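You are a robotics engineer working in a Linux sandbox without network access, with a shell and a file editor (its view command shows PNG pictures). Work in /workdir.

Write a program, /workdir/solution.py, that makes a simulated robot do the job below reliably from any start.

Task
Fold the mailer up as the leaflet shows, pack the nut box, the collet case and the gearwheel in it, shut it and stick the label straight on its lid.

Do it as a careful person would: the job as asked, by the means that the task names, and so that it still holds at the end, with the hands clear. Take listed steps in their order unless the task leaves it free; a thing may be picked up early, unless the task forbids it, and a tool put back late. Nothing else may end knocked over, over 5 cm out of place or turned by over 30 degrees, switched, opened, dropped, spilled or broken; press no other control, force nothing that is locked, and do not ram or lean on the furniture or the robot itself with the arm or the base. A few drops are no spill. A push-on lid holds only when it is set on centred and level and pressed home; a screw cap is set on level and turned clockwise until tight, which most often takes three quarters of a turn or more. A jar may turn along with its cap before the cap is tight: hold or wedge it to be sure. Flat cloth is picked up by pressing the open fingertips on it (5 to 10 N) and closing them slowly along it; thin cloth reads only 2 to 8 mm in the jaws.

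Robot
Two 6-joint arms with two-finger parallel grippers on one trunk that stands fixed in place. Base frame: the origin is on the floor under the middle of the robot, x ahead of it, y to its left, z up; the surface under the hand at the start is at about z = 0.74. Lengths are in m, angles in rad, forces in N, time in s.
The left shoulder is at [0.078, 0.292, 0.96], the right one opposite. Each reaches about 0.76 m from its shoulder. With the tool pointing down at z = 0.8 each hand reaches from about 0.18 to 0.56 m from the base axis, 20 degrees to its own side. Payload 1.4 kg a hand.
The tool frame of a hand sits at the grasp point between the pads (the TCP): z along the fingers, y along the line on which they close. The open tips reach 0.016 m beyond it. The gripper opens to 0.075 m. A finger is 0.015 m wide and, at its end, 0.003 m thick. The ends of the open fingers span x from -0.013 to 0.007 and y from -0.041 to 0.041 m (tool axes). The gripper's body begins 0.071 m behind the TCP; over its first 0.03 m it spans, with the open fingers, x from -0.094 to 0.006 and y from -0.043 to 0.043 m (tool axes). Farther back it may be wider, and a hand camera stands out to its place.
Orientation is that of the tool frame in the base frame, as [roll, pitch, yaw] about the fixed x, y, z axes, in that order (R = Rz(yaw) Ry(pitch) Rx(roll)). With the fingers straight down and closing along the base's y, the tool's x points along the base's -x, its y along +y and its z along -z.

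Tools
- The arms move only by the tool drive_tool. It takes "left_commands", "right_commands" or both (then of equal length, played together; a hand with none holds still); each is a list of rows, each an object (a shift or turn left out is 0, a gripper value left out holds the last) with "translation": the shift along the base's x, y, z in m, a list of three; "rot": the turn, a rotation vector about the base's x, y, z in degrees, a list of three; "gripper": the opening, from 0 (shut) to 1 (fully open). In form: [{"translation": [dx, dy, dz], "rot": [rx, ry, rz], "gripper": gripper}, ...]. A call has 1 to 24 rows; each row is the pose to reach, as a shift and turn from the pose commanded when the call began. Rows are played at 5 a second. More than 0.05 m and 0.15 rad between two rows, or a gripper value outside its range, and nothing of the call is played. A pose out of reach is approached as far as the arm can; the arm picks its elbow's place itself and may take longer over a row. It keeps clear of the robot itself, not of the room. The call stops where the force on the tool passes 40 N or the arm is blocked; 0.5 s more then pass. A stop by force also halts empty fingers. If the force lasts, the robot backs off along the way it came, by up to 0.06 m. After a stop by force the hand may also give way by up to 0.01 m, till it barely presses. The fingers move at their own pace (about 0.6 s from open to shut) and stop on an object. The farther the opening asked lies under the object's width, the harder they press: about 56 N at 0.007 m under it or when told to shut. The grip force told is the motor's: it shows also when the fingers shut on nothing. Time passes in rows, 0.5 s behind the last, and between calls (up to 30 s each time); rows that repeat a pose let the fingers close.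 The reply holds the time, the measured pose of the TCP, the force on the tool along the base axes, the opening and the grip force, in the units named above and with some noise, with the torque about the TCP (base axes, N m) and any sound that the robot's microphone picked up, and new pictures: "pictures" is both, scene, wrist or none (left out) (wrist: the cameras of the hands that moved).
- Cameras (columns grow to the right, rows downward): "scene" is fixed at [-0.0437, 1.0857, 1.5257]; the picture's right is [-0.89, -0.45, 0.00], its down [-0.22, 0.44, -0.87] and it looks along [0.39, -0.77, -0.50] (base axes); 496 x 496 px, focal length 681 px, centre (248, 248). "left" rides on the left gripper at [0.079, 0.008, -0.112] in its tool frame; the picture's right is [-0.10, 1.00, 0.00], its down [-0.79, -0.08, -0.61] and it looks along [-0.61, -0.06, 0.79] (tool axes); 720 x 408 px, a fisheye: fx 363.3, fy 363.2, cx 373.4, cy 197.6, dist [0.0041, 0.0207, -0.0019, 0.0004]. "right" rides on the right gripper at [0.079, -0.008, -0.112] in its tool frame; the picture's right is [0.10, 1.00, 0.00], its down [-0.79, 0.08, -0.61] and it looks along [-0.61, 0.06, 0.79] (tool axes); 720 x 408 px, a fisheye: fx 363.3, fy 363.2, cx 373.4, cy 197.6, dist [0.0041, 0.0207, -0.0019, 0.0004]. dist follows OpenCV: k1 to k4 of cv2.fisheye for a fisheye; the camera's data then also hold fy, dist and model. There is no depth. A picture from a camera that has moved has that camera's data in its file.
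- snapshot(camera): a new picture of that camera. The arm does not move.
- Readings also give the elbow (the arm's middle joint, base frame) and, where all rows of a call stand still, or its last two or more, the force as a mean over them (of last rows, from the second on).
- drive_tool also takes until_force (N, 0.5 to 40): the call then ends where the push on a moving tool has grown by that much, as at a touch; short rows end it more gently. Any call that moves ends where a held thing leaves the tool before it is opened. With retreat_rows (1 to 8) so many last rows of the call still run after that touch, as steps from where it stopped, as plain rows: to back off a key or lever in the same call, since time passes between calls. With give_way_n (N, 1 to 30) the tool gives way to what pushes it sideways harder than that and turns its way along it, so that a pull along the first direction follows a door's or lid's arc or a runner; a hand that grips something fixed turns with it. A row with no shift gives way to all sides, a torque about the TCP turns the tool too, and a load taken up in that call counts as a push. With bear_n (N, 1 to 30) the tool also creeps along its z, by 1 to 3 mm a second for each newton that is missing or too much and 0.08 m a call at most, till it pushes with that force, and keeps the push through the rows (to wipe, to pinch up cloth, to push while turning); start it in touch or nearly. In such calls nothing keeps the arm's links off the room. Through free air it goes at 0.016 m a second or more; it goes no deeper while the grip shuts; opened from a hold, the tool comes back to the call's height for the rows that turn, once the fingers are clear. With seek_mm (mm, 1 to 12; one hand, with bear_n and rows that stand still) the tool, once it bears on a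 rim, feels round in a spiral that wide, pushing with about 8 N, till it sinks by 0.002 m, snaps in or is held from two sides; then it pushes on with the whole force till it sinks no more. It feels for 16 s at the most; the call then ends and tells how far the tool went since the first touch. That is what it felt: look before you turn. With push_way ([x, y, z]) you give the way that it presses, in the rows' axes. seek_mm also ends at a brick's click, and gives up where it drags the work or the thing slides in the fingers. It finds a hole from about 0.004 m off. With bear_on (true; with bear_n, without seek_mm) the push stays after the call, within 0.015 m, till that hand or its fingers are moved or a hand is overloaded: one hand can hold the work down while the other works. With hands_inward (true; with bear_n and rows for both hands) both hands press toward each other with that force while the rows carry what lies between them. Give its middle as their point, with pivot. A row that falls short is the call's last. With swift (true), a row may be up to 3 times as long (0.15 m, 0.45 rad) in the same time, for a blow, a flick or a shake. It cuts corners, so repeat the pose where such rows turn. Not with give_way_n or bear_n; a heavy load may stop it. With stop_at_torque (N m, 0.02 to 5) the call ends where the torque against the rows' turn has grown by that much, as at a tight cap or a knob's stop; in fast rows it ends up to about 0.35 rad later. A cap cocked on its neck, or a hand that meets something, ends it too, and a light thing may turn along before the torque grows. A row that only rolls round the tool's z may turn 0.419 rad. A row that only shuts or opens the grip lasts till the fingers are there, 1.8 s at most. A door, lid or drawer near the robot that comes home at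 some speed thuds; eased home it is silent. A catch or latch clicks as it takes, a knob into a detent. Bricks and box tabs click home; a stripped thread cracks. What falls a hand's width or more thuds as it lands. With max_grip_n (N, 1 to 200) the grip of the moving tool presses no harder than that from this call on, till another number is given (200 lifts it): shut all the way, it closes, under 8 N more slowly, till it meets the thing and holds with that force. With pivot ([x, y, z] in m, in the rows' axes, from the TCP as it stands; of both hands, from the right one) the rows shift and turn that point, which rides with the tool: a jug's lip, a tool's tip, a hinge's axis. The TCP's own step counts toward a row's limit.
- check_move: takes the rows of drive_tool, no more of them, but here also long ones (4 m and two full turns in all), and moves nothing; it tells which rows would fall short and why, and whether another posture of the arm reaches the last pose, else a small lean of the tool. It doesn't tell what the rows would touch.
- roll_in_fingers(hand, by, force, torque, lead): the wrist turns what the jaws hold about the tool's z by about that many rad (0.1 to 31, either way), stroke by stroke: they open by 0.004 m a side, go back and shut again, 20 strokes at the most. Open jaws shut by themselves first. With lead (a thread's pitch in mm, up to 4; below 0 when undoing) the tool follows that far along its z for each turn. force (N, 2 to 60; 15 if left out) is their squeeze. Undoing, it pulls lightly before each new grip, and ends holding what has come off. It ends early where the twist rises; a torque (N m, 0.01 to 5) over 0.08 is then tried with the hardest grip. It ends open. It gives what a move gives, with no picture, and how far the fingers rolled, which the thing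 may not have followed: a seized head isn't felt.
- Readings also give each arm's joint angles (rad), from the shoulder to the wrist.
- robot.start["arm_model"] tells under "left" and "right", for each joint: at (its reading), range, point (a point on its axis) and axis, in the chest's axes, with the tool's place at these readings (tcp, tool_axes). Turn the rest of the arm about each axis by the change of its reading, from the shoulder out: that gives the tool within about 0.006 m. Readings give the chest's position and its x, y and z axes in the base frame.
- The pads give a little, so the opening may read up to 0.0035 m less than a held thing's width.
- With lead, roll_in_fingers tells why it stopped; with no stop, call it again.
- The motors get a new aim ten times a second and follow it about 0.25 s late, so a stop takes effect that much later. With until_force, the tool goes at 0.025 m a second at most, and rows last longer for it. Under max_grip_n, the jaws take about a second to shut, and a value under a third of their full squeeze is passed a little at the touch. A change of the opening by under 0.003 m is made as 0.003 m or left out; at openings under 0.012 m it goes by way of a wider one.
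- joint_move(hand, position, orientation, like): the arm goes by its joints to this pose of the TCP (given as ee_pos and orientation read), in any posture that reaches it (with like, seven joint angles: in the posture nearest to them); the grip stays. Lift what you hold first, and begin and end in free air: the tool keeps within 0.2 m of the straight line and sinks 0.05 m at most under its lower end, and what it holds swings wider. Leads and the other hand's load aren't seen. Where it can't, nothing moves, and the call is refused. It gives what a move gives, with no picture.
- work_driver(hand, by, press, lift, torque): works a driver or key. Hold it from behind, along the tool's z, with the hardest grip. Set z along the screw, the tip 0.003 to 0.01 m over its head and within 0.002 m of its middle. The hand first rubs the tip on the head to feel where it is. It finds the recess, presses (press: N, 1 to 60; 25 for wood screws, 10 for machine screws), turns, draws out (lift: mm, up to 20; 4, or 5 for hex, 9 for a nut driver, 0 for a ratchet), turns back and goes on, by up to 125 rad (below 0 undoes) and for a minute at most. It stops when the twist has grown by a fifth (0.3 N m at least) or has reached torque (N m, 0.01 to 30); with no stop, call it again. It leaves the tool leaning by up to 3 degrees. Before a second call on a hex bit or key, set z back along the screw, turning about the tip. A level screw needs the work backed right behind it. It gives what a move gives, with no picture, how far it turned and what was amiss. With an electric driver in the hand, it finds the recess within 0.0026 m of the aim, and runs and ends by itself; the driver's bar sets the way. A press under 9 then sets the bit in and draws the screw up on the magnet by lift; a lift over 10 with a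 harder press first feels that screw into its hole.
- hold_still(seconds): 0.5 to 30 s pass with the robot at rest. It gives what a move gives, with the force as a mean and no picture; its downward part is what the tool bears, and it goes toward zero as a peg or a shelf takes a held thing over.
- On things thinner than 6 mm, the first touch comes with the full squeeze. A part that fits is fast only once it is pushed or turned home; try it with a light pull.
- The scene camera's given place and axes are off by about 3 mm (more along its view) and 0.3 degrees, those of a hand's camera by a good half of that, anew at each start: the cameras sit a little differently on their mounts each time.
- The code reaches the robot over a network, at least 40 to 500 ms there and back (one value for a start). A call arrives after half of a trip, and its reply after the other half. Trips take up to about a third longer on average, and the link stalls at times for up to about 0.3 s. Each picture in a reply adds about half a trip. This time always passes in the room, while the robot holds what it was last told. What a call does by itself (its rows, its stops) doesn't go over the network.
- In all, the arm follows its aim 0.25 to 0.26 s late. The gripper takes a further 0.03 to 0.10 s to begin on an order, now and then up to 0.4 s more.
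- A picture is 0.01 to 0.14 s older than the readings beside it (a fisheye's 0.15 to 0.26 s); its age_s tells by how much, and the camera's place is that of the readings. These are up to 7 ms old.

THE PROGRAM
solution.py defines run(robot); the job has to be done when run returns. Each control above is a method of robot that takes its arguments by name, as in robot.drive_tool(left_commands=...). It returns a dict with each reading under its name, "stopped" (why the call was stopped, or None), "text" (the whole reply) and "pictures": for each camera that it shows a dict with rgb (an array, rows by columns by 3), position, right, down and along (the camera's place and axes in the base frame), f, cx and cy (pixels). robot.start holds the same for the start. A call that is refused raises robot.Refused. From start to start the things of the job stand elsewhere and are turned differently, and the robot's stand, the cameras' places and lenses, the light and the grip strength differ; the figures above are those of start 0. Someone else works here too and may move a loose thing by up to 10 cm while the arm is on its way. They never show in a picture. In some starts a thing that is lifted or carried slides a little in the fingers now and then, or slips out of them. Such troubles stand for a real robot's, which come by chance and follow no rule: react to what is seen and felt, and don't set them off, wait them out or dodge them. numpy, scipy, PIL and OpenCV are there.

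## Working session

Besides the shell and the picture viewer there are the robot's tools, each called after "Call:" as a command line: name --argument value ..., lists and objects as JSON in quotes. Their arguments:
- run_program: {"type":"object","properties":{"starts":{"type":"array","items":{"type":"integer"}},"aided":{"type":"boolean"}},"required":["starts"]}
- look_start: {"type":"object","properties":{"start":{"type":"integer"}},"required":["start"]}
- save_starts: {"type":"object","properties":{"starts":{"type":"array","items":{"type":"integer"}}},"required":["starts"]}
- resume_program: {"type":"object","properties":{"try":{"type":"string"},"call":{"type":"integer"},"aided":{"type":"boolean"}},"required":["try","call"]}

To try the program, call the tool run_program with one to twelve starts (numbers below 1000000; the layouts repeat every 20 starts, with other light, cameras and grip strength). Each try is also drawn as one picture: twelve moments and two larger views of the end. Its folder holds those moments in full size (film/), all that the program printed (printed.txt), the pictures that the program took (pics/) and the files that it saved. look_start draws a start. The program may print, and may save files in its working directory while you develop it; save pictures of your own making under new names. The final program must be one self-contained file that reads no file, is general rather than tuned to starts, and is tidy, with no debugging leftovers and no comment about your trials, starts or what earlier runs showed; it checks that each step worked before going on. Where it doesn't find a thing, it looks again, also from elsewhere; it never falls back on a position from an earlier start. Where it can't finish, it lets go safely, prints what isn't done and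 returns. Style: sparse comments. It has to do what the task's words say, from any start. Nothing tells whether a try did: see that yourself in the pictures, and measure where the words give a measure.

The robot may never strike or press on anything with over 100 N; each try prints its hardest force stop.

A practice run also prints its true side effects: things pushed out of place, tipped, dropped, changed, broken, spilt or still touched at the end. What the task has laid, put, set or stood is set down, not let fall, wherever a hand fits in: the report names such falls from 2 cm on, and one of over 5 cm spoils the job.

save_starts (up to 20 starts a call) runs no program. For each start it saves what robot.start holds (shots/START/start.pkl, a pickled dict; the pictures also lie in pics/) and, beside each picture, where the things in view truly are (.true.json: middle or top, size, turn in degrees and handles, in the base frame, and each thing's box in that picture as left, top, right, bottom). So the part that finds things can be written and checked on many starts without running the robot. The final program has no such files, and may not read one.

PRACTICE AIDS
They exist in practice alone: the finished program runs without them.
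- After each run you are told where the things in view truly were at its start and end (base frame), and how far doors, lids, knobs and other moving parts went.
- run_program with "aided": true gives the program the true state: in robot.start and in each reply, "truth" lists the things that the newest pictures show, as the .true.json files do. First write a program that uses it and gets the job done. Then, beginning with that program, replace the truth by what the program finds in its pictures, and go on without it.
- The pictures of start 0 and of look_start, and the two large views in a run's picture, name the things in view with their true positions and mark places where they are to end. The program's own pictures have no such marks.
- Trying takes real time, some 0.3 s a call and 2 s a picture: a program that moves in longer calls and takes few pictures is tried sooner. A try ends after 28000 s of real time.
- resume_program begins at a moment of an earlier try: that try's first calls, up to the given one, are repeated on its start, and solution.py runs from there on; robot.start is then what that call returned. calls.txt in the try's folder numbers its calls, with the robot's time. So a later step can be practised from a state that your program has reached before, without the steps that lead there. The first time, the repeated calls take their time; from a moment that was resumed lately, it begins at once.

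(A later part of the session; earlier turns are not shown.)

View /workdir/v/a.png

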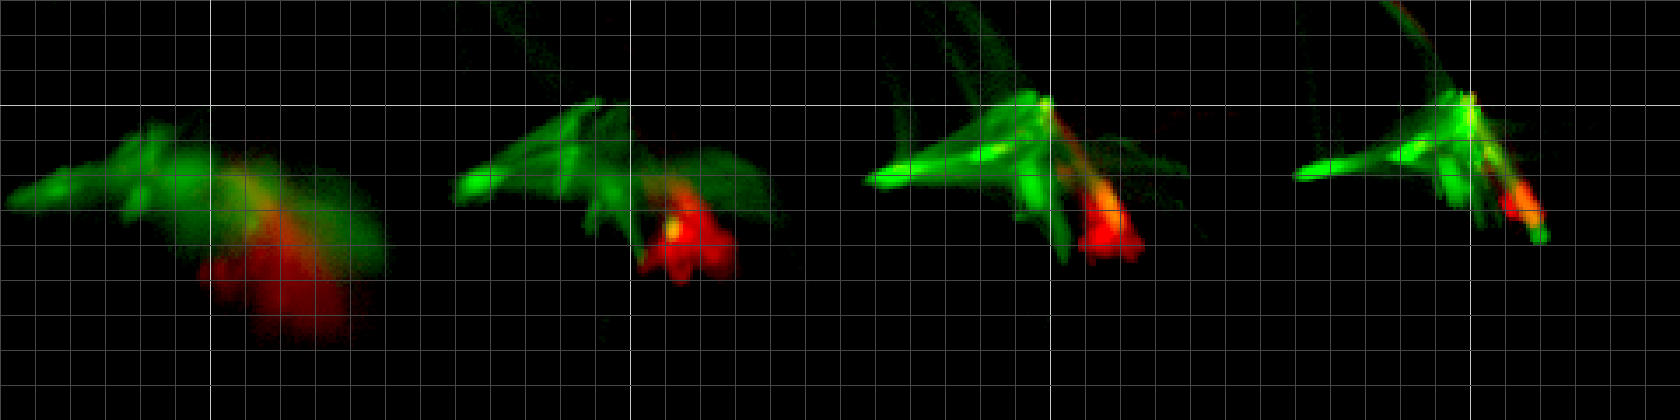

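```bash
cd /workdir; ls; ls sol dev; wc -l sol/*.py dev/*.py; cat sol/p1.py
```

```text
__pycache__
dev
pics
runs
shots
sol
solution.py
start0
v
dev:
an1.py
an10.py
an11.py
an12.py
an13.py
an14.py
an15.py
an16.py
an17.py
an18.py
an19.py
an2.py
an20.py
an21.py
an22.py
an23.py
an24.py
an25.py
an3.py
an4.py
an5.py
an6.py
an7.py
an8.py
an9.py
arm.py
base0.py
base1.py
box.py
cam.py
clear.py
cp.py
e1.py
e10.py
e11.py
e12.py
e13.py
e14.py
e15.py
e16.py
e17.py
e18.py
e19.py
e2.py
e20.py
e21.py
e22.py
e3.py
e4.py
e5.py
e6.py
e7.py
e8.py
e9.py
flat.py
kin.py
lay.py
lib0.py
m.py
mk
ops.py
ops2.py
ops3.py
ops4.py
ops5.py
ops6.py
ops_old.py
pr
srch.py
tools.py

sol:
cal.pkl
dv.py
p1.py
p2.py
t0.py
t1.py
t10.py
t2.py
t3.py
t4.py
t5.py
t6.py
t7.py
t8.py
t9.py
tv.py
x1.py
     7 sol/dv.py
   404 sol/p1.py
   367 sol/p2.py
    10 sol/t0.py
    31 sol/t1.py
    16 sol/t10.py
    40 sol/t2.py
    48 sol/t3.py
    47 sol/t4.py
    14 sol/t5.py
    13 sol/t6.py
    20 sol/t7.py
    11 sol/t8.py
     6 sol/t9.py
    46 sol/tv.py
    24 sol/x1.py
    13 dev/an1.py
    10 dev/an10.py
    18 dev/an11.py
    10 dev/an12.py
    18 dev/an13.py
    12 dev/an14.py
    19 dev/an15.py
     5 dev/an16.py
    14 dev/an17.py
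    18 dev/an18.py
     9 dev/an19.py
    27 dev/an2.py
    14 dev/an20.py
    22 dev/an21.py
    10 dev/an22.py
    21 dev/an23.py
    14 dev/an24.py
     9 dev/an25.py
    12 dev/an3.py
    20 dev/an4.py
    21 dev/an5.py
    22 dev/an6.py
    13 dev/an7.py
    18 dev/an8.py
    29 dev/an9.py
     1 dev/arm.py
    39 dev/base0.py
   137 dev/base1.py
    30 dev/box.py
    30 dev/cam.py
    65 dev/clear.py
     1 dev/cp.py
    14 dev/e1.py
    33 dev/e10.py
    18 dev/e11.py
     6 dev/e12.py
     9 dev/e13.py
     4 dev/e14.py
    13 dev/e15.py
     6 dev/e16.py
    12 dev/e17.py
     6 dev/e18.py
     6 dev/e19.py
    19 dev/e2.py
    13 dev/e20.py
    18 dev/e21.py
    12 dev/e22.py
    14 dev/e3.py
    24 dev/e4.py
    12 dev/e5.py
    15 dev/e6.py
    18 dev/e7.py
    23 dev/e8.py
    21 dev/e9.py
    39 dev/flat.py
    42 dev/kin.py
    28 dev/lay.py
     6 dev/lib0.py
    14 dev/m.py
   110 dev/ops.py
    61 dev/ops2.py
   199 dev/ops3.py
    54 dev/ops4.py
   106 dev/ops5.py
    81 dev/ops6.py
    80 dev/ops_old.py
    20 dev/srch.py
    13 dev/tools.py
  2974 total
"""Fold the mailer, pack it, shut it and label it.

Lengths are in mm, forces in N, joint angles in rad and all other angles in degrees.
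The mailer's frame lies under the middle of its base: x toward the lid, y to the left, z up.
"""
import math
import re

import cv2
import numpy as np
from scipy.spatial.distance import cdist
from scipy.spatial.transform import Rotation

TABLE = 740.0
UP = np.array([0.0, 0.0, 1.0])
DOWN = np.diag([-1.0, 1.0, -1.0])


class Trouble(Exception):
    """A step did not go as planned."""


# ---------------------------------------------------------------- geometry

def sin(a):
    return math.sin(math.radians(a))


def cos(a):
    return math.cos(math.radians(a))


def rotv(v):
    return cv2.Rodrigues(np.array(v, float))[0]


def logr(R):
    return Rotation.from_matrix(R).as_rotvec()


def rx(a):
    return rotv([math.radians(a), 0, 0])


def ry(a):
    return rotv([0, math.radians(a), 0])


def rz(a):
    return rotv([0, 0, math.radians(a)])


def pose(p=(0, 0, 0), R=np.eye(3)):
    T = np.eye(4)
    T[:3, :3], T[:3, 3] = R, p
    return T


def inv(T):
    return pose(-T[:3, :3].T @ T[:3, 3], T[:3, :3].T)


def apply(T, P):
    return np.asarray(P, float) @ T[:3, :3].T + T[:3, 3]


def heading(T):
    return math.degrees(math.atan2(T[1, 0], T[0, 0]))


def on_table(x, y, yaw=0):
    return pose([x, y, TABLE], rz(yaw))


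def gap(A, B):
    """Distance and angle between two poses."""
    return np.linalg.norm(B[:3, 3] - A[:3, 3]), math.degrees(np.linalg.norm(logr(B[:3, :3] @ A[:3, :3].T)))


def between(A, B, u):
    return pose(A[:3, 3] + (B[:3, 3] - A[:3, 3]) * u, rotv(logr(B[:3, :3] @ A[:3, :3].T) * u) @ A[:3, :3])


def row_count(A, B, step, turn):
    d, a = gap(A, B)
    return max(1, math.ceil(max(d / step, a / turn) - 1e-6))


def back(T, d, up=0):
    """The tool pose T drawn back along the fingers and raised."""
    return pose(up * UP - d * T[:3, 2]) @ T


def pitched(yaw, pitch, roll=0):
    return rz(yaw) @ ry(-pitch) @ rx(roll) @ DOWN


def leaning(side, yaw, toward, lean):
    """Fingers that lean toward an azimuth; both azimuths count inward for the given side."""
    return rotv(math.radians(lean) * np.array([sin(-side * toward), -cos(toward), 0])) @ rz(-side * yaw) @ DOWN


# ---------------------------------------------------------------- the blank

CARD = 3.0


def cut_blank():
    """Each panel as (parent, point on its hinge, hinge axis, outline)."""
    def mirrored(half):
        return half + [(x, -y) for x, y in half[::-1] if y]

    notch = [(-116.5 + 10 * cos(a), 10 * sin(a)) for a in (0, 30, 60, 90)]
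    panels = {
        'base': (None, (0, 0), (1, 0), mirrored([(-51.5, 83.2), (51.5, 83.2)])),
        'front': ('base', (-51.5, 0), (-1, 0), mirrored(notch + [(-116.5, 80), (-51.5, 80)])),
        'back': ('base', (51.5, 0), (1, 0), mirrored([(51.5, 80), (116.5, 80)])),
        'lid': ('back', (116.5, 0), (1, 0), mirrored([(116.5, 72.5), (215.5, 72.5)])),
        'flap': ('lid', (215.5, 0), (1, 0), mirrored([(215.5, 68), (258, 68), (266, 65), (272, 59), (275, 50)]))}
    ear = [(54.5, 80), (54.5, 125), (57, 128), (99, 128), (112, 105), (114.5, 80)]
    inner = [(-49, 155.1), (-46.5, 218.1), (-9, 218.1), (-9, 221), (9, 221), (9, 218.1), (46.5, 218.1), (49, 155.1)]
    wing = [(118.5, 72.5), (121, 83), (128, 97), (141, 113), (157, 125), (165, 128), (190, 128), (209, 72.5)]
    for n, s in (('left ', 1), ('right ', -1)):
        for name, parent, y, outline in (
                ('front ear', 'front', 80, [(-x, y) for x, y in ear]), ('back ear', 'back', 80, ear),
                ('outer', 'base', 83.2, [(-53, 83.2), (-53, 148.3), (53, 148.3), (53, 83.2)]),
                ('top', n + 'outer', 148.3, [(-49, 148.3), (-49, 155.1), (49, 155.1), (49, 148.3)]),
                ('inner', n + 'top', 155.1, inner), ('wing', 'lid', 72.5, wing)):
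            panels[n + name] = (parent, (0, s * y), (0, s), [(x, s * y) for x, y in outline])
    return {name: (parent, np.r_[hinge, CARD / 2], np.array([d[1], -d[0], 0.0]), np.array(outline, np.float32))
            for name, (parent, hinge, d, outline) in panels.items()}


PANELS = cut_blank()
HINGES = list(PANELS)[1:]


def unfold(frame, folds):
    """The frame of each panel, to be applied to its coordinates on the flat blank."""
    T = {'base': frame}
    for name in HINGES:
        parent, hinge, axis, _ = PANELS[name]
        R = rotv(axis * math.radians(folds.get(name, 0)))
        T[name] = T[parent] @ pose(hinge - R @ hinge, R)
    return T


# ---------------------------------------------------------------- arms

JOINTS = [0, 1, 3, 4, 5, 6]
STIFFNESS = 1e3 * np.array([80, 80, 80, 10, 10, 10.0])
# How far off each arm may be: joint zeros, joint gains, shoulder shift and tilt, camera shift and turn.
ARM_DOUBT = np.r_[0.015, 0.02, 0.02, 0.035, 0.035, 0.045, [0.008] * 6, 2, 2, 2, 0.008, 0.018, 1.8, 1.8, 4, [0.003] * 3]
TIP = np.array([-3.0, 0, 16])
FINGER = np.array([(-3, 2, 12, 5), (0, 3, 0, 5), (-16, 3, 0, 5)] + [(x, 5, -20, 6) for x in (-2, -19, -36)]
                  + [(x, 8, -38, 8) for x in (-4, -32, -60)] + [(x, 15, -53, 14) for x in (-8, -46, -84)], float)
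PALM = np.array([(x, y, -71, 15) for x in (-81, -55, -30, -5) for y in (-31, 0, 31)]
                + [(-44, 0, z, 36) for z in (-115, -155)] + [(-44, 0, z, 50) for z in (-205, -265)]
                + [(15, 0, -126, 13), (42, 0, -126, 13), (83, 0, -119, 27)], float)


def hand_parts(opening):
    """Spheres (x, y, z, radius) in the tool frame: two fingers and the rest of the hand."""
    return [(FINGER + [0, opening / 2, 0, 0]) * [1, s, 1, 1] for s in (1, -1)] + [PALM]


class Arm:
    """The kinematics of one arm, its errors, its readings and what it was last told."""

    def __init__(self, name, start):
        model, chest = start['arm_model'][name], np.array(start['chest position'])
        self.name, self.side = name, 1 if name == 'left' else -1
        self.q0, self.limits = np.array(model['at'])[JOINTS], np.array(model['range'])[JOINTS]
        self.points = 1e3 * (np.array(model['point'])[JOINTS] + chest)
        self.axes = np.array(model['axis'])[JOINTS]
        self.axes /= np.linalg.norm(self.axes, axis=1)[:, None]
        self.cross = np.cross(np.eye(3), self.axes[:, None])
        self.tool = pose(1e3 * (model['tcp'] + chest), Rotation.from_matrix(np.transpose(model['tool_axes'])).as_matrix())
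        self.errors = np.zeros(len(ARM_DOUBT))
        self.contact = TIP
        self.cast = np.full(3, 4.7)
        self.read(start)
        self.forget()
        self.in_step = True

    def read(self, reply):
        get = lambda key: reply[f'{self.name}_{key}']
        self.q = np.array(get('joint angles'))[JOINTS]
        self.reading = pose(1e3 * np.array(get('ee_pos')), Rotation.from_euler('xyz', get('orientation')).as_matrix())
        self.opening, self.grip = 1e3 * get('opening'), get('gripper_force')

    def forget(self):
        """After a stop the arm stands where it is, and its aim is not exactly known."""
        self.command, self.goal, self.force, self.torque = self.reading, self.pose(), np.zeros(3), np.zeros(3)
        self.in_step = False

    def chain(self, q):
        """Joint points, joint axes and tool pose, for one posture or many."""
        a = (np.asarray(q) - self.q0)[..., None, None]
        T = np.zeros(a.shape[:-2] + (4, 4))
        T[..., :3, :3] = np.eye(3) + np.sin(a) * self.cross + (1 - np.cos(a)) * (self.cross @ self.cross)
        T[..., :3, 3] = self.points - (T[..., :3, :3] @ self.points[..., None])[..., 0]
        T[..., 3, 3] = 1
        for i in range(1, 6):
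            T[..., i, :, :] = T[..., i - 1, :, :] @ T[..., i, :, :]
        R = T[..., :3, :3]
        return ((R @ self.points[..., None])[..., 0] + T[..., :3, 3], (R @ self.axes[..., None])[..., 0],
                T[..., 5, :, :] @ self.tool)

    def fk(self, q):
        return self.chain(q)[2]

    def jacobian(self, q):
        points, axes, T = self.chain(q)
        return T, np.vstack([np.cross(axes, T[:3, 3] - points).T, axes.T])

    def ik(self, G, q, rounds=40):
        """The posture for pose G and by how much it misses."""
        for _ in range(rounds):
            T, J = self.jacobian(q)
            miss = np.r_[G[:3, 3] - T[:3, 3], 200 * cv2.Rodrigues(G[:3, :3] @ T[:3, :3].T)[0].ravel()]
            if np.linalg.norm(miss) < 0.01:
                break
            J[3:] *= 200
            dq = np.linalg.solve(J.T @ J + 10 * np.eye(6), J.T @ miss)
            q = np.clip(q + dq / max(1, np.abs(dq).max() / 0.4), *self.limits.T)
        return q, np.linalg.norm(miss)

    def posture(self, G):
        return min((self.ik(G, q) for q in (self.q, self.q0)), key=lambda found: round(found[1]))

    def offsets(self, q):
        return self.errors[:6] + self.errors[6:12] * (q - self.q0)

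    def shoulder(self):
        R = rotv([*self.errors[15:17], 0])
        return pose(self.errors[12:15] + self.points[0] - R @ self.points[0], R)

    def corrected(self, q, reading):
        return self.shoulder() @ self.fk(q + self.offsets(q)) @ inv(self.fk(q)) @ reading

    def pose(self):
        return self.corrected(self.q, self.reading)

    def lag(self):
        return apply(self.goal, self.contact) - apply(self.pose(), self.contact)

    def command_for(self, G, q, force):
        """The pose to ask for, so that the soft arm truly is at G while it pushes with this force."""
        G = inv(self.shoulder()) @ G
        q, miss = self.ik(G, q)
        if miss > 8:
            raise Trouble(f'a pose is out of reach of the {self.name} hand')
        T, J = self.jacobian(q)
        bend = J.T @ np.r_[force, np.cross(T[:3, :3] @ self.contact, force) + self.torque] / STIFFNESS
        return self.fk(q - self.offsets(q) + bend) @ inv(T) @ G, q

    def spheres(self, Q, opening):
        """Centres and radii of spheres that fill the hand and the forearm, for each posture."""
        points, _, T = self.chain(Q)
        hand = np.vstack(hand_parts(opening))
        centres = hand[:, :3] @ T[:, :3, :3].transpose(0, 2, 1) + T[:, None, :3, 3]
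        u = np.array([0, 0.3, 0.6, 0.9])[:, None]
        return (np.concatenate([centres, points[:, 3:4] * (1 - u) + points[:, 2:3] * u], 1),
                np.r_[hand[:, 3], [48] * len(u)])


def block(frame, low, high, margin):
    low, high = np.array(low, float), np.array(high, float)
    return frame @ pose((low + high) / 2), (high - low) / 2, margin


class Body:
    """Plays paths of true tool poses, with forces, on the two arms."""

    def __init__(self, robot):
        self.robot = robot
        self.left, self.right = self.arms = Arm('left', robot.start), Arm('right', robot.start)
        self.left.other, self.right.other = self.right, self.left
        self.clicks = 0

    def call(self, tool, **arguments):
        reply = getattr(self.robot, tool)(**arguments)
        if 'left_ee_pos' in reply:
            for arm in self.arms:
                arm.read(reply)
        self.clicks += bool(re.search(r'heard.*click', reply['text']))
        return reply

    def wait(self, seconds):
        self.call('hold_still', seconds=seconds)

    def move(self, plans, step=30, turn=7, hold=0, **options):
        """Each plan is (poses, force, opening); force and opening are one value or a list with one for each pose.

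        A single force is reached gradually, at the end of the move.
        """
        ways = {arm: [arm.goal] + plan[0] for arm, plan in plans.items()}
        marks = []
        for i in range(len(next(iter(ways.values()))) - 1):
            n = max(row_count(way[i], way[i + 1], step, turn) for way in ways.values())
            marks += [(i, k / n) for k in range(1, n + 1)]
        marks += marks[-1:] * hold
        rows, last = [], {arm: arm.command for arm in plans}
        q, start = {arm: arm.q for arm in plans}, {arm: arm.force for arm in plans}
        for k, (i, u) in enumerate(marks):
            row = {}
            for arm, (_, force, opening) in plans.items():
                listed = lambda v: v[min(max(i - 1, 0), len(v) - 1)] * (1 - u) + v[min(i, len(v) - 1)] * u
                if np.ndim(force) == 2:
                    arm.force = listed(force)
                elif force is not None:
                    arm.force = start[arm] + (force - start[arm]) * (k + 1) / len(marks)
                arm.goal = between(ways[arm][i], ways[arm][i + 1], u)
                command, q[arm] = arm.command_for(arm.goal, q[arm], arm.force)
                row[arm] = command, listed(opening) if np.ndim(opening) else opening
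            rows += self.rows_to(last, row, 45, 8)
            last = {arm: row[arm][0] for arm in plans}
        self.play(rows, options)

    @staticmethod
    def rows_to(poses, row, step, turn):
        n = max(row_count(poses[arm], row[arm][0], step, turn) for arm in row)
        return [{arm: (between(poses[arm], T, k / n), opening) for arm, (T, opening) in row.items()}
                for k in range(1, n + 1)]

    def play(self, rows, options, tries=4):
        while rows:
            commands = {}
            for arm in rows[0]:
                commands[arm.name + '_commands'] = listed = []
                for T, opening in (row[arm] for row in rows[:24]):
                    listed.append({'translation': ((T[:3, 3] - arm.command[:3, 3]) / 1e3).tolist(),
                                   'rot': np.degrees(logr(T[:3, :3] @ arm.command[:3, :3].T)).tolist()})
                    if opening is not None:
                        listed[-1]['gripper'] = float(np.clip(opening / 75, 0, 1))
                arm.command = T
            reply = self.call('drive_tool', **commands, **options)
            why = reply['stopped'] or ''
            if 'left the tool' in why and tries:
                idle = {arm: (arm.command, None) for arm in self.arms}
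                rows = [{**idle, **row} for row in rows[int(re.findall(r'\d+', why)[0]) - 1:]]
                for arm in self.arms:
                    arm.command, arm.in_step = arm.reading, False
                rows[:1] = self.rows_to({arm: arm.command for arm in self.arms}, rows[0], 20, 4)
                tries -= 1
                continue
            short = re.search(r'^(left|right) hand.*', reply['text'], re.M)
            if why or short:
                for arm in self.arms:
                    arm.forget()
                raise Trouble(why or short[0])
            rows = rows[24:]

    def get_in_step(self, arm):
        """In free air, make the robot's aim exactly the one that is kept here."""
        if not arm.in_step:
            like = np.zeros(7)
            like[JOINTS] = arm.q
            self.call('joint_move', hand=arm.name, position=(arm.command[:3, 3] / 1e3).tolist(), like=like.tolist(),
                      orientation=Rotation.from_matrix(arm.command[:3, :3]).as_euler('xyz').tolist())
            arm.in_step = True

    def intrusion(self, arm, Q, opening, blocks):
        """How far the arm reaches into the margins round the blocks and the other arm, for each posture."""
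        centres, radii = arm.spheres(np.atleast_2d(Q), opening)
        frames, half, margin = map(np.array, zip(*blocks))
        P = centres.reshape(-1, 3)
        out = np.abs((P - frames[:, None, :3, 3]) @ frames[:, :3, :3]) - half[:, None]
        distance = np.sqrt((np.maximum(out, 0) ** 2).sum(2)) + np.minimum(out.max(2), 0) - margin[:, None]
        others, sizes = arm.other.spheres([arm.other.q + arm.other.offsets(arm.other.q)], arm.other.opening)
        nearest = np.minimum(distance.min(0), (cdist(P, others[0]) - sizes - 20).min(1))
        return (radii - nearest.reshape(len(centres), -1)).max(1)

    def route(self, arm, G, opening, blocks):
        """Postures that lead to pose G and keep clear of things."""
        first = arm.ik(arm.goal, arm.q)[0]
        last, miss = arm.posture(G)
        if miss > 8:
            raise Trouble(f'a pose is out of reach of the {arm.name} hand')
        at_start, at_end = self.intrusion(arm, [first, last], opening, blocks)

        def judge(vias):
            stops = [first, *vias, last]
            Q = np.vstack([np.linspace(a, b, 2 + int(np.abs(b - a) @ [16, 16, 14, 10, 8, 5]))[:-1]
                           for a, b in zip(stops, stops[1:])] + [last])
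            run = np.r_[0, np.cumsum(np.linalg.norm(np.diff(Q, axis=0) * [400, 400, 350, 250, 200, 120], axis=1))]
            allowed = np.maximum(0, np.maximum(at_start - run / 4, at_end - (run[-1] - run) / 4))
            excess = np.maximum(0, self.intrusion(arm, Q, opening, blocks) - allowed)
            excess += 300 * np.maximum(0, min(0.5, first[2], last[2]) - Q[:, 2])  # a straight elbow misreads forces
            return (excess ** 2).sum() + run[-1] / 30, excess.max(), vias, Q

        best = judge(np.linspace(first, last, 4)[1:3])
        if best[1] > 2:
            backs = (0, 0), (50, 20), (20, 80), (70, 130)
            outs, ins = ([arm.ik(back(T, *b), q, 15)[0] for b in backs] for T, q in ((arm.goal, first), (G, last)))
            best = min([best] + [judge(np.array([a, b])) for a in outs for b in ins], key=lambda found: found[0])
        random = np.random.default_rng(0)
        for k in range(250):
            if best[1] < 3:
                break
            shift = random.normal(size=(2, 6)) * (random.random((2, 6)) < 0.5) * (0.08, 0.3)[k % 2]
            best = min(best, judge(np.clip(best[2] + shift, *arm.limits.T)), key=lambda found: found[0])
        return list(arm.fk(best[3][1:-1])) + [G], best[1]
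```

```bash
cd /workdir; cat sol/p2.py; cat sol/tv.py; cat sol/dv.py
```

```text
# ---------------------------------------------------------------- pictures

TABLE_TINT = np.array([-0.43, 0, -0.19])


def small_move(v):
    return pose(v[:3], rotv(v[3:]))


def twist(axis, point):
    return np.r_[np.cross(point, axis), axis]


def twists_of(T):
    """Shifts along and turns about the axes of a frame."""
    return [np.r_[a, 0, 0, 0] for a in T[:3, :3].T] + [twist(a, T[:3, 3]) for a in T[:3, :3].T]


def sample(image, uv):
    uv = uv.astype(np.float32)
    return cv2.remap(image, uv[..., 0], uv[..., 1], cv2.INTER_LINEAR)


def climb(score, start, steps, halvings):
    """Pattern search for the best score."""
    x, steps = np.array(start, float), np.array(steps, float)
    best = score(x)
    for _ in range(halvings + 1):
        for _ in range(8):
            before = best
            for i in np.flatnonzero(steps):
                for sign in (1, -1):
                    trial = x.copy()
                    trial[i] += sign * steps[i]
                    value = score(trial)
                    if value > best:
                        x, best = trial, value
                        break
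            if best == before:
                break
        steps /= 2
    return x, best


class View:
    """A picture from a hand camera, with its colour cast taken out and the hands masked."""

    def __init__(self, arm, picture):
        self.arm, self.q, self.reading, self.opening = arm, arm.q, arm.reading, arm.opening
        self.focal, self.centre = np.array([picture['f'], picture['fy']]), np.array([picture['cx'], picture['cy']])
        self.lens = np.r_[picture['dist'][::-1], 1]
        axes = Rotation.from_matrix(np.transpose([picture['right'], picture['down'], picture['along']])).as_matrix()
        self.mount = inv(arm.reading) @ pose(1e3 * np.array(picture['position']), axes)
        self.slip = np.zeros(6)
        self.place()
        log = np.log(cv2.GaussianBlur(picture['rgb'].astype(np.float32), (0, 0), 0.8) + 4)
        tint = (log - log[..., 1:2])[::4, ::4]
        table = (np.abs(tint - TABLE_TINT).max(2) < 0.17) & (log[::4, ::4, 1] > 3.9)
        if table.sum() > 300:
            arm.cast = np.median(tint[table], 0) - TABLE_TINT + np.percentile(log[::4, ::4, 1][table], 70)
        log -= np.float32(arm.cast)
        self.light, self.red, self.blue = log.mean(2), log[..., 0] - log[..., 1], log[..., 2] - log[..., 1]
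        self.card = np.clip(np.minimum((self.red - self.blue - 0.17) / 0.15, (self.red + 0.13) / 0.12), -1, 1)
        dark = (self.light < -0.55) & (np.abs(self.red) < 0.16) & (np.abs(self.blue) < 0.2)
        self.clear = np.float32(~cv2.morphologyEx(np.uint8(dark), cv2.MORPH_OPEN, np.ones((5, 5))).astype(bool))
        for hand, margin in ((arm, 1.5), (arm.other, 6)):
            self.mask_hand(hand, margin)
        self.coarse = cv2.resize(self.card * self.clear, None, fx=1 / 3, fy=1 / 3, interpolation=cv2.INTER_AREA)

    def place(self):
        self.camera = (self.arm.corrected(self.q, self.reading) @ self.mount
                       @ small_move(self.arm.errors[17:]) @ small_move(self.slip))

    def mask_hand(self, hand, margin):
        corners = np.vstack([np.eye(3), -np.eye(3)]) @ self.camera[:3, :3].T
        for part in hand_parts(hand.opening):
            part = part[:12] if hand is self.arm else part[:14]
            P = (apply(hand.pose(), part[:, :3])[:, None] + (part[:, 3, None, None] + margin) * corners).reshape(-1, 3)
            P = P[apply(inv(self.camera), P)[:, 2] > 10]
            if len(P) > 2:
                cv2.fillConvexPoly(self.clear, cv2.convexHull(np.int32(self.project(P))), 0)

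    def project(self, P):
        Y = (P - self.camera[:3, 3]) @ self.camera[:3, :3]
        r = np.hypot(Y[..., 0], Y[..., 1]) + 1e-9
        t = np.minimum(np.arctan2(r, Y[..., 2]), 1.6)
        return self.centre + self.focal * Y[..., :2] * (t * np.polyval(self.lens, t * t) / r)[..., None]

    def rays(self, uv):
        xy = (uv - self.centre) / self.focal
        t = r = np.linalg.norm(xy, axis=-1, keepdims=True) + 1e-9
        for _ in range(5):
            t = r / np.polyval(self.lens, t * t)
        return np.concatenate([np.sin(t) * xy / r, np.cos(t)], -1) @ self.camera[:3, :3].T

    def at_height(self, uv, z):
        rays = self.rays(uv)
        return self.camera[:3, 3] + rays * (z - self.camera[2, 3]) / np.minimum(rays[..., 2:], -1e-3)

    def across(self, P, along, outward):
        """For points on edges: their pixels, the edges' normals there, and how twists shift the edges."""
        uv = self.project(P)
        J = np.stack([self.project(P + 0.01 * e) - uv for e in np.eye(3)], 2) / 0.01
        n = np.einsum('nij,nj->ni', J, along)[:, ::-1] * [1, -1]
        n /= np.linalg.norm(n, axis=1, keepdims=True) + 1e-9
        g = np.einsum('ni,nij->nj', n, J)
        sign = np.where((g * outward).sum(1, keepdims=True) < 0, -1, 1)
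        return uv, n * sign, np.c_[g, np.cross(P, g)] * sign

    def profiles(self, image, uv, normals, reach):
        return sample(image, uv[:, None] + np.arange(-reach - 3, reach + 3.1, 0.5)[:, None] * normals[:, None])


def strongest(steps, reach):
    """Where along each profile the step is largest, near ones preferred; also its size and index."""
    places = np.arange(-reach, reach + 0.1, 0.5)
    k = (steps * (1 - 0.4 * (places / reach) ** 2)).argmax(1)
    size = steps[np.arange(len(k)), k]
    weight = np.maximum(steps - 0.6 * size[:, None], 0) * (np.abs(places - places[k, None]) < 2.1) + 1e-9
    return (weight * places).sum(1) / weight.sum(1), size, k


def falls(profiles):
    return (profiles[:, 2:-10] + profiles[:, 4:-8] - profiles[:, 8:-4] - profiles[:, 10:-2]) / 2


# ---------------------------------------------------------------- following the mailer

def edge_samples():
    found = []
    for index, (*_, outline) in enumerate(PANELS.values()):
        turning = np.sign(cv2.contourArea(outline, True))
        for a, b in zip(outline, np.roll(outline, -1, 0)):
            length = np.linalg.norm(b - a)
            t = (b - a) / length
            for u in np.linspace(3, length - 3, int(length / 5.5)) if length > 11 else ():
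                found.append([index, *(a + u * t), CARD / 2, *t, 0, turning * t[1], -turning * t[0], 0])
    found = np.array(found)
    return found[:, 0].astype(int), found[:, 1:4], found[:, 4:7], found[:, 7:]


def panel_map():
    image = np.full((600, 600), -1, np.int16)
    for index, (*_, outline) in enumerate(PANELS.values()):
        cv2.fillPoly(image, [np.int32((outline[:, ::-1] + 300) * 8)], index, shift=3)
    return image


def carries(hinge, name):
    return name is not None and (name == hinge or carries(hinge, PANELS[name][0]))


EDGE_PANEL, EDGE_POINT, EDGE_ALONG, EDGE_OUT = edge_samples()
PANEL_MAP = panel_map()
CARRIED = np.array([[True] * 3 + [carries(hinge, name) for hinge in HINGES] for name in PANELS])
OUTLINES = [np.vstack([np.linspace([*a, CARD / 2], [*b, CARD / 2], 1 + int(np.linalg.norm(b - a) / 30), False)
                       for a, b in zip(outline, np.roll(outline, -1, 0))]) for *_, outline in PANELS.values()]
SLIP_DOUBT = np.r_[[0.7] * 3, [0.002] * 3]
# The outline of a finger's end as its camera sees it: point, direction and outward side.
FINGER_EDGES = np.array([(x, 0.2, 16, 1, 0, 0, 0, -1, 0) for x in (1, -1, -3, -5)]
                        + [(4, 6.87 - 0.185 * z, z, 0, -0.18, 1, 0, 1, 0) for z in (14, 12, 10, 8)]
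                        + [(4, y, 18.3, 0, 1, 0, 0, 0, 1) for y in (1.8, 2.1, 2.4)])


def first_hit(T, origin, rays):
    """Distance to and index of the first panel on each ray."""
    o = np.einsum('kji,kj->ki', T[:, :3, :3], origin - T[:, :3, 3])
    d = rays @ T[:, :3, :3]
    t = (CARD / 2 - o[:, None, 2]) / (d[..., 2] + 1e-12)
    cell = np.clip(o[:, None, :2] + t[..., None] * d[..., :2] + 300.5, 0, 599).astype(int)
    t[(PANEL_MAP[cell[..., 0], cell[..., 1]] != np.arange(len(T))[:, None]) | (t < 0)] = np.inf
    return t.min(0), t.argmin(0)


class Tracker:
    """A Kalman filter over the mailer's place, its folds and the errors of both arms."""
    SHAPE = 3 + len(HINGES)

    def __init__(self, arms):
        self.doubt = np.diag(np.r_[300, 300, 90, [0.3] * len(HINGES), ARM_DOUBT, ARM_DOUBT] ** 2)
        self.state = np.zeros(len(self.doubt))
        self.slots = dict(zip(arms, np.arange(self.SHAPE, len(self.state)).reshape(2, -1)))
        for arm, slots in self.slots.items():
            arm.errors = self.state[slots[0]:slots[-1] + 1]

    @property
    def frame(self):
        return on_table(*self.state[:3])

    @property
    def folds(self):
        return dict(zip(HINGES, self.state[3:].tolist()))

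    def reset(self, index, value, doubt):
        self.state[index] = value
        self.doubt[index] = self.doubt[:, index] = 0
        self.doubt[index, index] = doubt ** 2

    def expect(self, hinge, angle, doubt):
        self.reset(3 + HINGES.index(hinge), angle, doubt)

    def expect_at(self, frame, mm, degrees):
        for index, (value, doubt) in enumerate(((frame[0, 3], mm), (frame[1, 3], mm), (heading(frame), degrees))):
            self.reset(index, value, doubt)

    def unsettle(self, mm, degrees, folds):
        drift = np.r_[mm, mm, degrees, [folds] * len(HINGES), np.tile(np.r_[[0.001] * 6, [0] * 17], 2)]
        self.doubt += np.diag(drift ** 2)

    @staticmethod
    def panels(shape):
        return np.array(list(unfold(on_table(*shape[:3]), dict(zip(HINGES, shape[3:]))).values()))

    def cover(self, views, shape):
        """How well the mailer in this shape covers what looks like card."""
        P = np.vstack([apply(T, outline) for T, outline in zip(self.panels(shape), OUTLINES)])
        total, ends = 0, np.cumsum([len(outline) for outline in OUTLINES])[:-1]
        for view in views:
            image = np.zeros(view.coarse.shape, np.uint8)
            for polygon in np.split(np.int32((view.project(P) - 1) / 3 * 16), ends):
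                cv2.fillPoly(image, [polygon], 1, shift=4)
            total += view.coarse[image > 0].sum()
        return total

    def search(self, views, wide):
        """A rough shape from the covered area alone."""
        prior, doubt = self.state[:self.SHAPE].copy(), np.sqrt(np.diag(self.doubt))[:self.SHAPE]
        doubt[:3] = np.maximum(doubt[:3], [60, 60, 20] if wide else 0)
        score = lambda shape: self.cover(views, shape) - 6 * np.log1p(((shape - prior) / doubt) ** 2 / 2).sum()
        shape, loose = prior.copy(), 3 + np.flatnonzero(doubt[3:] > 6)
        place = np.r_[np.minimum(doubt[:3], [32, 32, 8]), np.zeros(len(HINGES))]
        for _ in range(2):
            if doubt[0] > 2:
                shape = climb(score, shape, place, 1 + int(math.log2(place[0] / 2)))[0]
            for i in loose:
                trials = np.tile(shape, (25, 1))
                trials[:, i] = np.clip(prior[i] + np.linspace(-3, 3, 25) * doubt[i], -8, 150)
                shape = max([shape, *trials], key=score)
        return shape

    def measure(self, view, reach):
        """Offsets of the seen edges from the expected ones, their weights, and how the state moves them."""
        T, eye = self.panels(self.state[:self.SHAPE]), view.camera[:3, 3]
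        R = T[EDGE_PANEL, :3, :3]
        P, along, out = (np.einsum('nij,nj->ni', R, v) for v in (EDGE_POINT, EDGE_ALONG, EDGE_OUT))
        P += T[EDGE_PANEL, :3, 3]
        distance = np.linalg.norm(P - eye, axis=1)
        sight = (P - eye) / distance[:, None]
        facing, side = (R[:, :, 2] * sight).sum(1), (out * sight).sum(1)
        uv, n, _ = view.across(P, along, out)
        seen = (sample(view.clear, uv[None])[0] > 0.99) & (first_hit(T, eye, sight)[0] > distance - 6)
        rim = P - (np.sign(facing) * np.clip(side / 0.05, -1, 1))[:, None] * R[:, :, 2] * CARD / 2
        behind, which = first_hit(T, eye, view.rays(view.project(rim) + 3 * n))
        outer = np.isinf(behind)
        seen &= outer | (behind > distance + 8) | (np.abs((T[which, :3, 2] * R[:, :, 2]).sum(1)) < 0.8)
        seen &= np.abs((along * sight).sum(1)) < 0.95
        if not seen.any():
            return np.zeros(0), np.zeros(0), np.zeros((0, len(self.state) + 6)), np.zeros(0, bool)
        outer = outer[seen]
        uv, n, rows = view.across(np.where(outer[:, None], rim[seen], P[seen]), along[seen], out[seen])

        card, clear = (view.profiles(image, uv, n, reach) for image in (view.card, view.clear))
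        usable = np.minimum(clear[:, :-12], clear[:, 12:]) > 0.99
        offset, size, _ = strongest(falls(card) * usable, reach)
        contrast = np.abs(falls(view.profiles(view.light, uv, n, reach)))
        inner_offset, inner_size, _ = strongest(contrast * usable * (np.minimum(card[:, :-12], card[:, 12:]) > 0), reach)
        offset = np.where(outer, offset, inner_offset)
        weight = np.where(outer, size > 0.8, 0.25 * (inner_size > 0.15))

        shape = [np.r_[1, 0, 0, 0, 0, 0], np.r_[0, 1, 0, 0, 0, 0], twist(UP, T[0, :3, 3]) * math.radians(1)]
        shape += [twist(F[:3, :3] @ PANELS[name][2], apply(F, PANELS[name][1])) * math.radians(1)
                  for name, F in zip(HINGES, T[1:])]
        arm = view.arm
        points, axes, _ = arm.chain(view.q + arm.offsets(view.q))
        joints = np.c_[np.cross(points, axes), axes]
        errors = np.vstack([joints, joints * (view.q - arm.q0)[:, None], twists_of(pose(arm.points[0]))[:5],
                            twists_of(view.camera)])
        J = np.zeros((len(uv), len(self.state) + 6))
        J[:, :self.SHAPE] = rows @ np.transpose(shape) * CARRIED[EDGE_PANEL[seen]]
        J[:, self.slots[arm]] = -rows @ errors.T
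        J[:, -6:] = -rows @ errors[-6:].T
        return offset, weight, J, outer & usable[:, usable.shape[1] // 2]

    def refine(self, views, shape):
        """Fit edges, beginning from a rough shape. Returns the share of the outline that fits and the new doubt."""
        n = len(self.state)
        prior = np.r_[self.state, np.zeros(6 * len(views))]
        known = np.diag(np.r_[np.zeros(n), np.tile(SLIP_DOUBT ** -2, len(views))])
        known[:n, :n] = np.linalg.inv(self.doubt)
        x = np.r_[shape, self.state[self.SHAPE:], np.concatenate([view.slip for view in views])]
        for reach in (14, 10, 7, 5, 4, 3):
            self.adopt(views, x)
            offset, weight, parts, outer = zip(*(self.measure(view, reach) for view in views))
            J = np.vstack([np.c_[part[:, :n], np.kron(np.eye(len(views))[i], part[:, n:])] for i, part in enumerate(parts)])
            offset, weight, outer = map(np.concatenate, (offset, weight, outer))
            step = np.zeros(len(x))
            for _ in range(4):
                w = weight / (1 + ((offset - J @ step) / (0.3 * reach)) ** 2) ** 2 / (0.5 * reach) ** 2
                H = known + J.T @ (J * w[:, None])
                step = np.linalg.solve(H, J.T @ (w * offset) + known @ (prior - x))
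            x = x + step
        self.adopt(views, x)
        good = (weight > 0) & (np.abs(offset - J @ step) < 2)
        return (good & outer).sum() / (outer.sum() + 10), np.linalg.inv(H)[:n, :n]

    def adopt(self, views, x):
        self.state[:] = x[:len(self.state)]
        for view, slip in zip(views, x[len(self.state):].reshape(-1, 6)):
            view.slip = slip
            view.place()

    def observe(self, views):
        """Update the state from pictures; False if the mailer cannot be made out in them."""
        before, doubt, slips = self.state.copy(), self.doubt.copy(), [view.slip for view in views]
        for wide in (False, True):
            shape = self.search(views, wide)
            if wide:
                self.unsettle(60, 20, 4)
            self.fit, fitted = self.refine(views, shape)
            if self.fit > 0.6:
                self.doubt = fitted
                return True
            self.doubt = doubt.copy()
            self.adopt(views, np.concatenate([before, *slips]))
        return False

    def find_flat(self, view):
        """The place of the flat blank in a picture from an arm that is not calibrated yet."""
        v, u = np.nonzero(cv2.erode(view.coarse, np.ones((7, 7))) > 0.5)
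        P = view.at_height(3.0 * np.c_[u, v], TABLE)
        P = P[(np.abs(P[:, 0] - 450) < 300) & (np.abs(P[:, 1]) < 500)]
        if len(P) < 200:
            return None
        score = lambda place: self.cover([view], np.r_[place, [0] * len(HINGES)])
        starts = [np.r_[np.median(P[:, :2], 0) - 50 * rz(yaw)[:2, 0], yaw] for yaw in range(-60, 61, 30)]
        return on_table(*max((climb(score, start, [32, 32, 8], 3) for start in starts), key=lambda found: found[1])[0])

    def observe_flat(self, view):
        found = self.find_flat(view)
        if found is None:
            return False
        if self.doubt[0, 0] > 100 ** 2:
            self.expect_at(found, 99, 30)
        shift = inv(view.camera) @ self.frame @ inv(found) @ view.camera
        view.slip = np.r_[shift[:3, 3], logr(shift[:3, :3])]
        view.place()
        return self.observe([view])

    def check_mount(self, view):
        """The open fingertips show how the camera truly sits on the hand."""
        edges = np.vstack([(FINGER_EDGES + np.eye(9)[1] * view.opening / 2) * np.tile([1, s, 1], 3) for s in (1, -1)])
        slots = self.slots[view.arm][17:]
        mount, known = self.state[slots].copy(), np.linalg.inv(self.doubt[np.ix_(slots, slots)])
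        for reach in (9, 6, 4, 3):
            view.camera = view.mount @ small_move(mount)
            uv, n, rows = view.across(edges[:, :3], edges[:, 3:6], edges[:, 6:])
            light = view.profiles(np.exp(view.light), uv, n, reach)
            offset, size, _ = strongest(-falls(light) * (light[:, :-12] < 0.65), reach)
            J = -rows @ np.transpose(twists_of(view.camera))
            w = (size > 0.12) / (1 + (offset / reach * 2) ** 2) / 0.8 ** 2
            H = known + J.T @ (J * w[:, None])
            mount += np.linalg.solve(H, J.T @ (w * offset) + known @ (self.state[slots] - mount))
        self.debug = offset, w
        self.state[slots], self.doubt[np.ix_(slots, slots)] = mount, np.linalg.inv(H)
        view.place()
exec(open('/workdir/sol/p1.py').read()+open('/workdir/sol/p2.py').read()+open('/workdir/sol/dv.py').read())
import json,glob
def body(start):
    class R: pass
    R.start=start; return Body(R)
def drawview(tr,v,txt='',sc=1):
    l=v.light; im=np.stack([l+v.blue*2/3-v.red/3,l-(v.red+v.blue)/3,l+v.red*2/3-v.blue/3],-1); im=np.uint8(np.clip(np.exp(im)*125,0,255))
    im[v.clear<0.5]=im[v.clear<0.5]//2+np.uint8([50,0,50])
    for T,o in zip(tr.panels(tr.state[:tr.SHAPE]),OUTLINES): cv2.polylines(im,[np.int32(v.project(apply(T,o))*16)],True,(255,255,0),1,cv2.LINE_AA,4)
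    cv2.putText(im,txt,(4,16),0,0.55,(0,255,255),1); return cv2.resize(im,None,fx=sc,fy=sc,interpolation=cv2.INTER_AREA)
def sheet(ims,cols,name='a.png'):
    ims=list(ims)
    while len(ims)%cols: ims.append(ims[0]*0)
    cv2.imwrite('/workdir/v/'+name,np.vstack([np.hstack(ims[k:k+cols]) for k in range(0,len(ims),cols)]))
def drawedges(tr,v,im,reach=4):
    keep={}; orig=v.profiles
    def spy(image,uv,n,r): keep['uv'],keep['n']=uv,n; return orig(image,uv,n,r)
    v.profiles=spy; off,w,J,outer=tr.measure(v,reach); del v.profiles
    if not len(off): return im
    for u,n,o,k,ou in zip(keep['uv'],keep['n'],off,w,outer):
        c=(0,0,255) if k==0 else (0,255,0) if k==1 and abs(o)<2 else (0,160,255) if k==1 else (255,100,0)
        if k or ou: cv2.circle(im,tuple(np.int32((u+n*o*(k>0))*16)),20,c,-1,cv2.LINE_AA,4)
    return im
NAMES={'front wall':'front','back wall':'back','lid':'lid','tuck flap':'flap'}
for _w in('left','right'): NAMES.update({f'{_w} {a}':f'{_w} {b}' for a,b in(('front ear',)*2,('back ear',)*2,('outer wall','outer'),('wall top','top'),('inner wall','inner'),('lid wing','wing'))})
def oldlogs(pat):
    folds={}; F=None
    for f in sorted(glob.glob(f'/workdir/runs/{pat}/log.pkl')):
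        d=pickle.load(open(f,'rb')); cps=sorted(glob.glob(f[:-7]+'solution.py')); ns={}
        src=open(cps[0]).read()
        if 'CP=pickle' in src:
            exec('import pickle,base64\n'+[l for l in src.split('\n') if l.startswith('CP=')][0],ns); fo=ns['CP'].get('folds',{})
            folds={({'L':'left ','R':'right '}[k[-1]]+k[:-1] if k[-1] in'LR' else k):v for k,v in fo.items()}
        else: folds={}
        for i,e in enumerate(d['log']):
            seen={NAMES[t['name'][7:]]:t['now'] for t in e['truth'] or [] if t['name'][7:] in NAMES and 'now' in t}; folds=dict(folds,**seen); F2=tframe(e['truth'] or []); F=F if F2 is None else F2
            tilt=[t['tilt'] for t in e['truth'] or [] if t['name']=='mailer']
            for c,p in e['pics'].items():
                if c!='scene': yield f.split('/')[-2],i,c,p,e['r'],F,folds,seen,(tilt or [0])[0]
def calibrated(s):
    d=pickle.load(open(f'../runs/096_start{s}/arm.pkl','rb')); st=pickle.load(open(f'../shots/{s}/start.pkl','rb')); b=body(st); tr=Tracker(b.arms); tr.expect_at(d['F'],1,0.4)
    for a in b.arms[::-1]: v=View(a,st['pictures'][a.name]); tr.check_mount(v); tr.observe_flat(v)
    for e in d['D'][::5]:
        a=getattr(b,e['h']); a.q=e['q']; a.reading=e['T']; a.opening=0; a.other.reading=pose([260,a.other.side*420,1000],DOWN)
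        tr.observe_flat(View(a,dict(e['p'],rgb=cv2.imdecode(e['p']['png'],1))))
    return b,tr
import pickle,time,os,sys
np.set_printoptions(suppress=True,precision=2,linewidth=200)
def tframe(truth,name='mailer'):
    m=[t for t in truth if t['name']==name]
    return on_table(1e3*m[0]['centre'][0],1e3*m[0]['centre'][1],m[0]['yaw']+90) if m else None
def jpg(p):
    q={k:v for k,v in p.items() if k!='rgb'}; q['png']=cv2.imencode('.png',p['rgb'],[cv2.IMWRITE_PNG_COMPRESSION,1])[1]; return q
```

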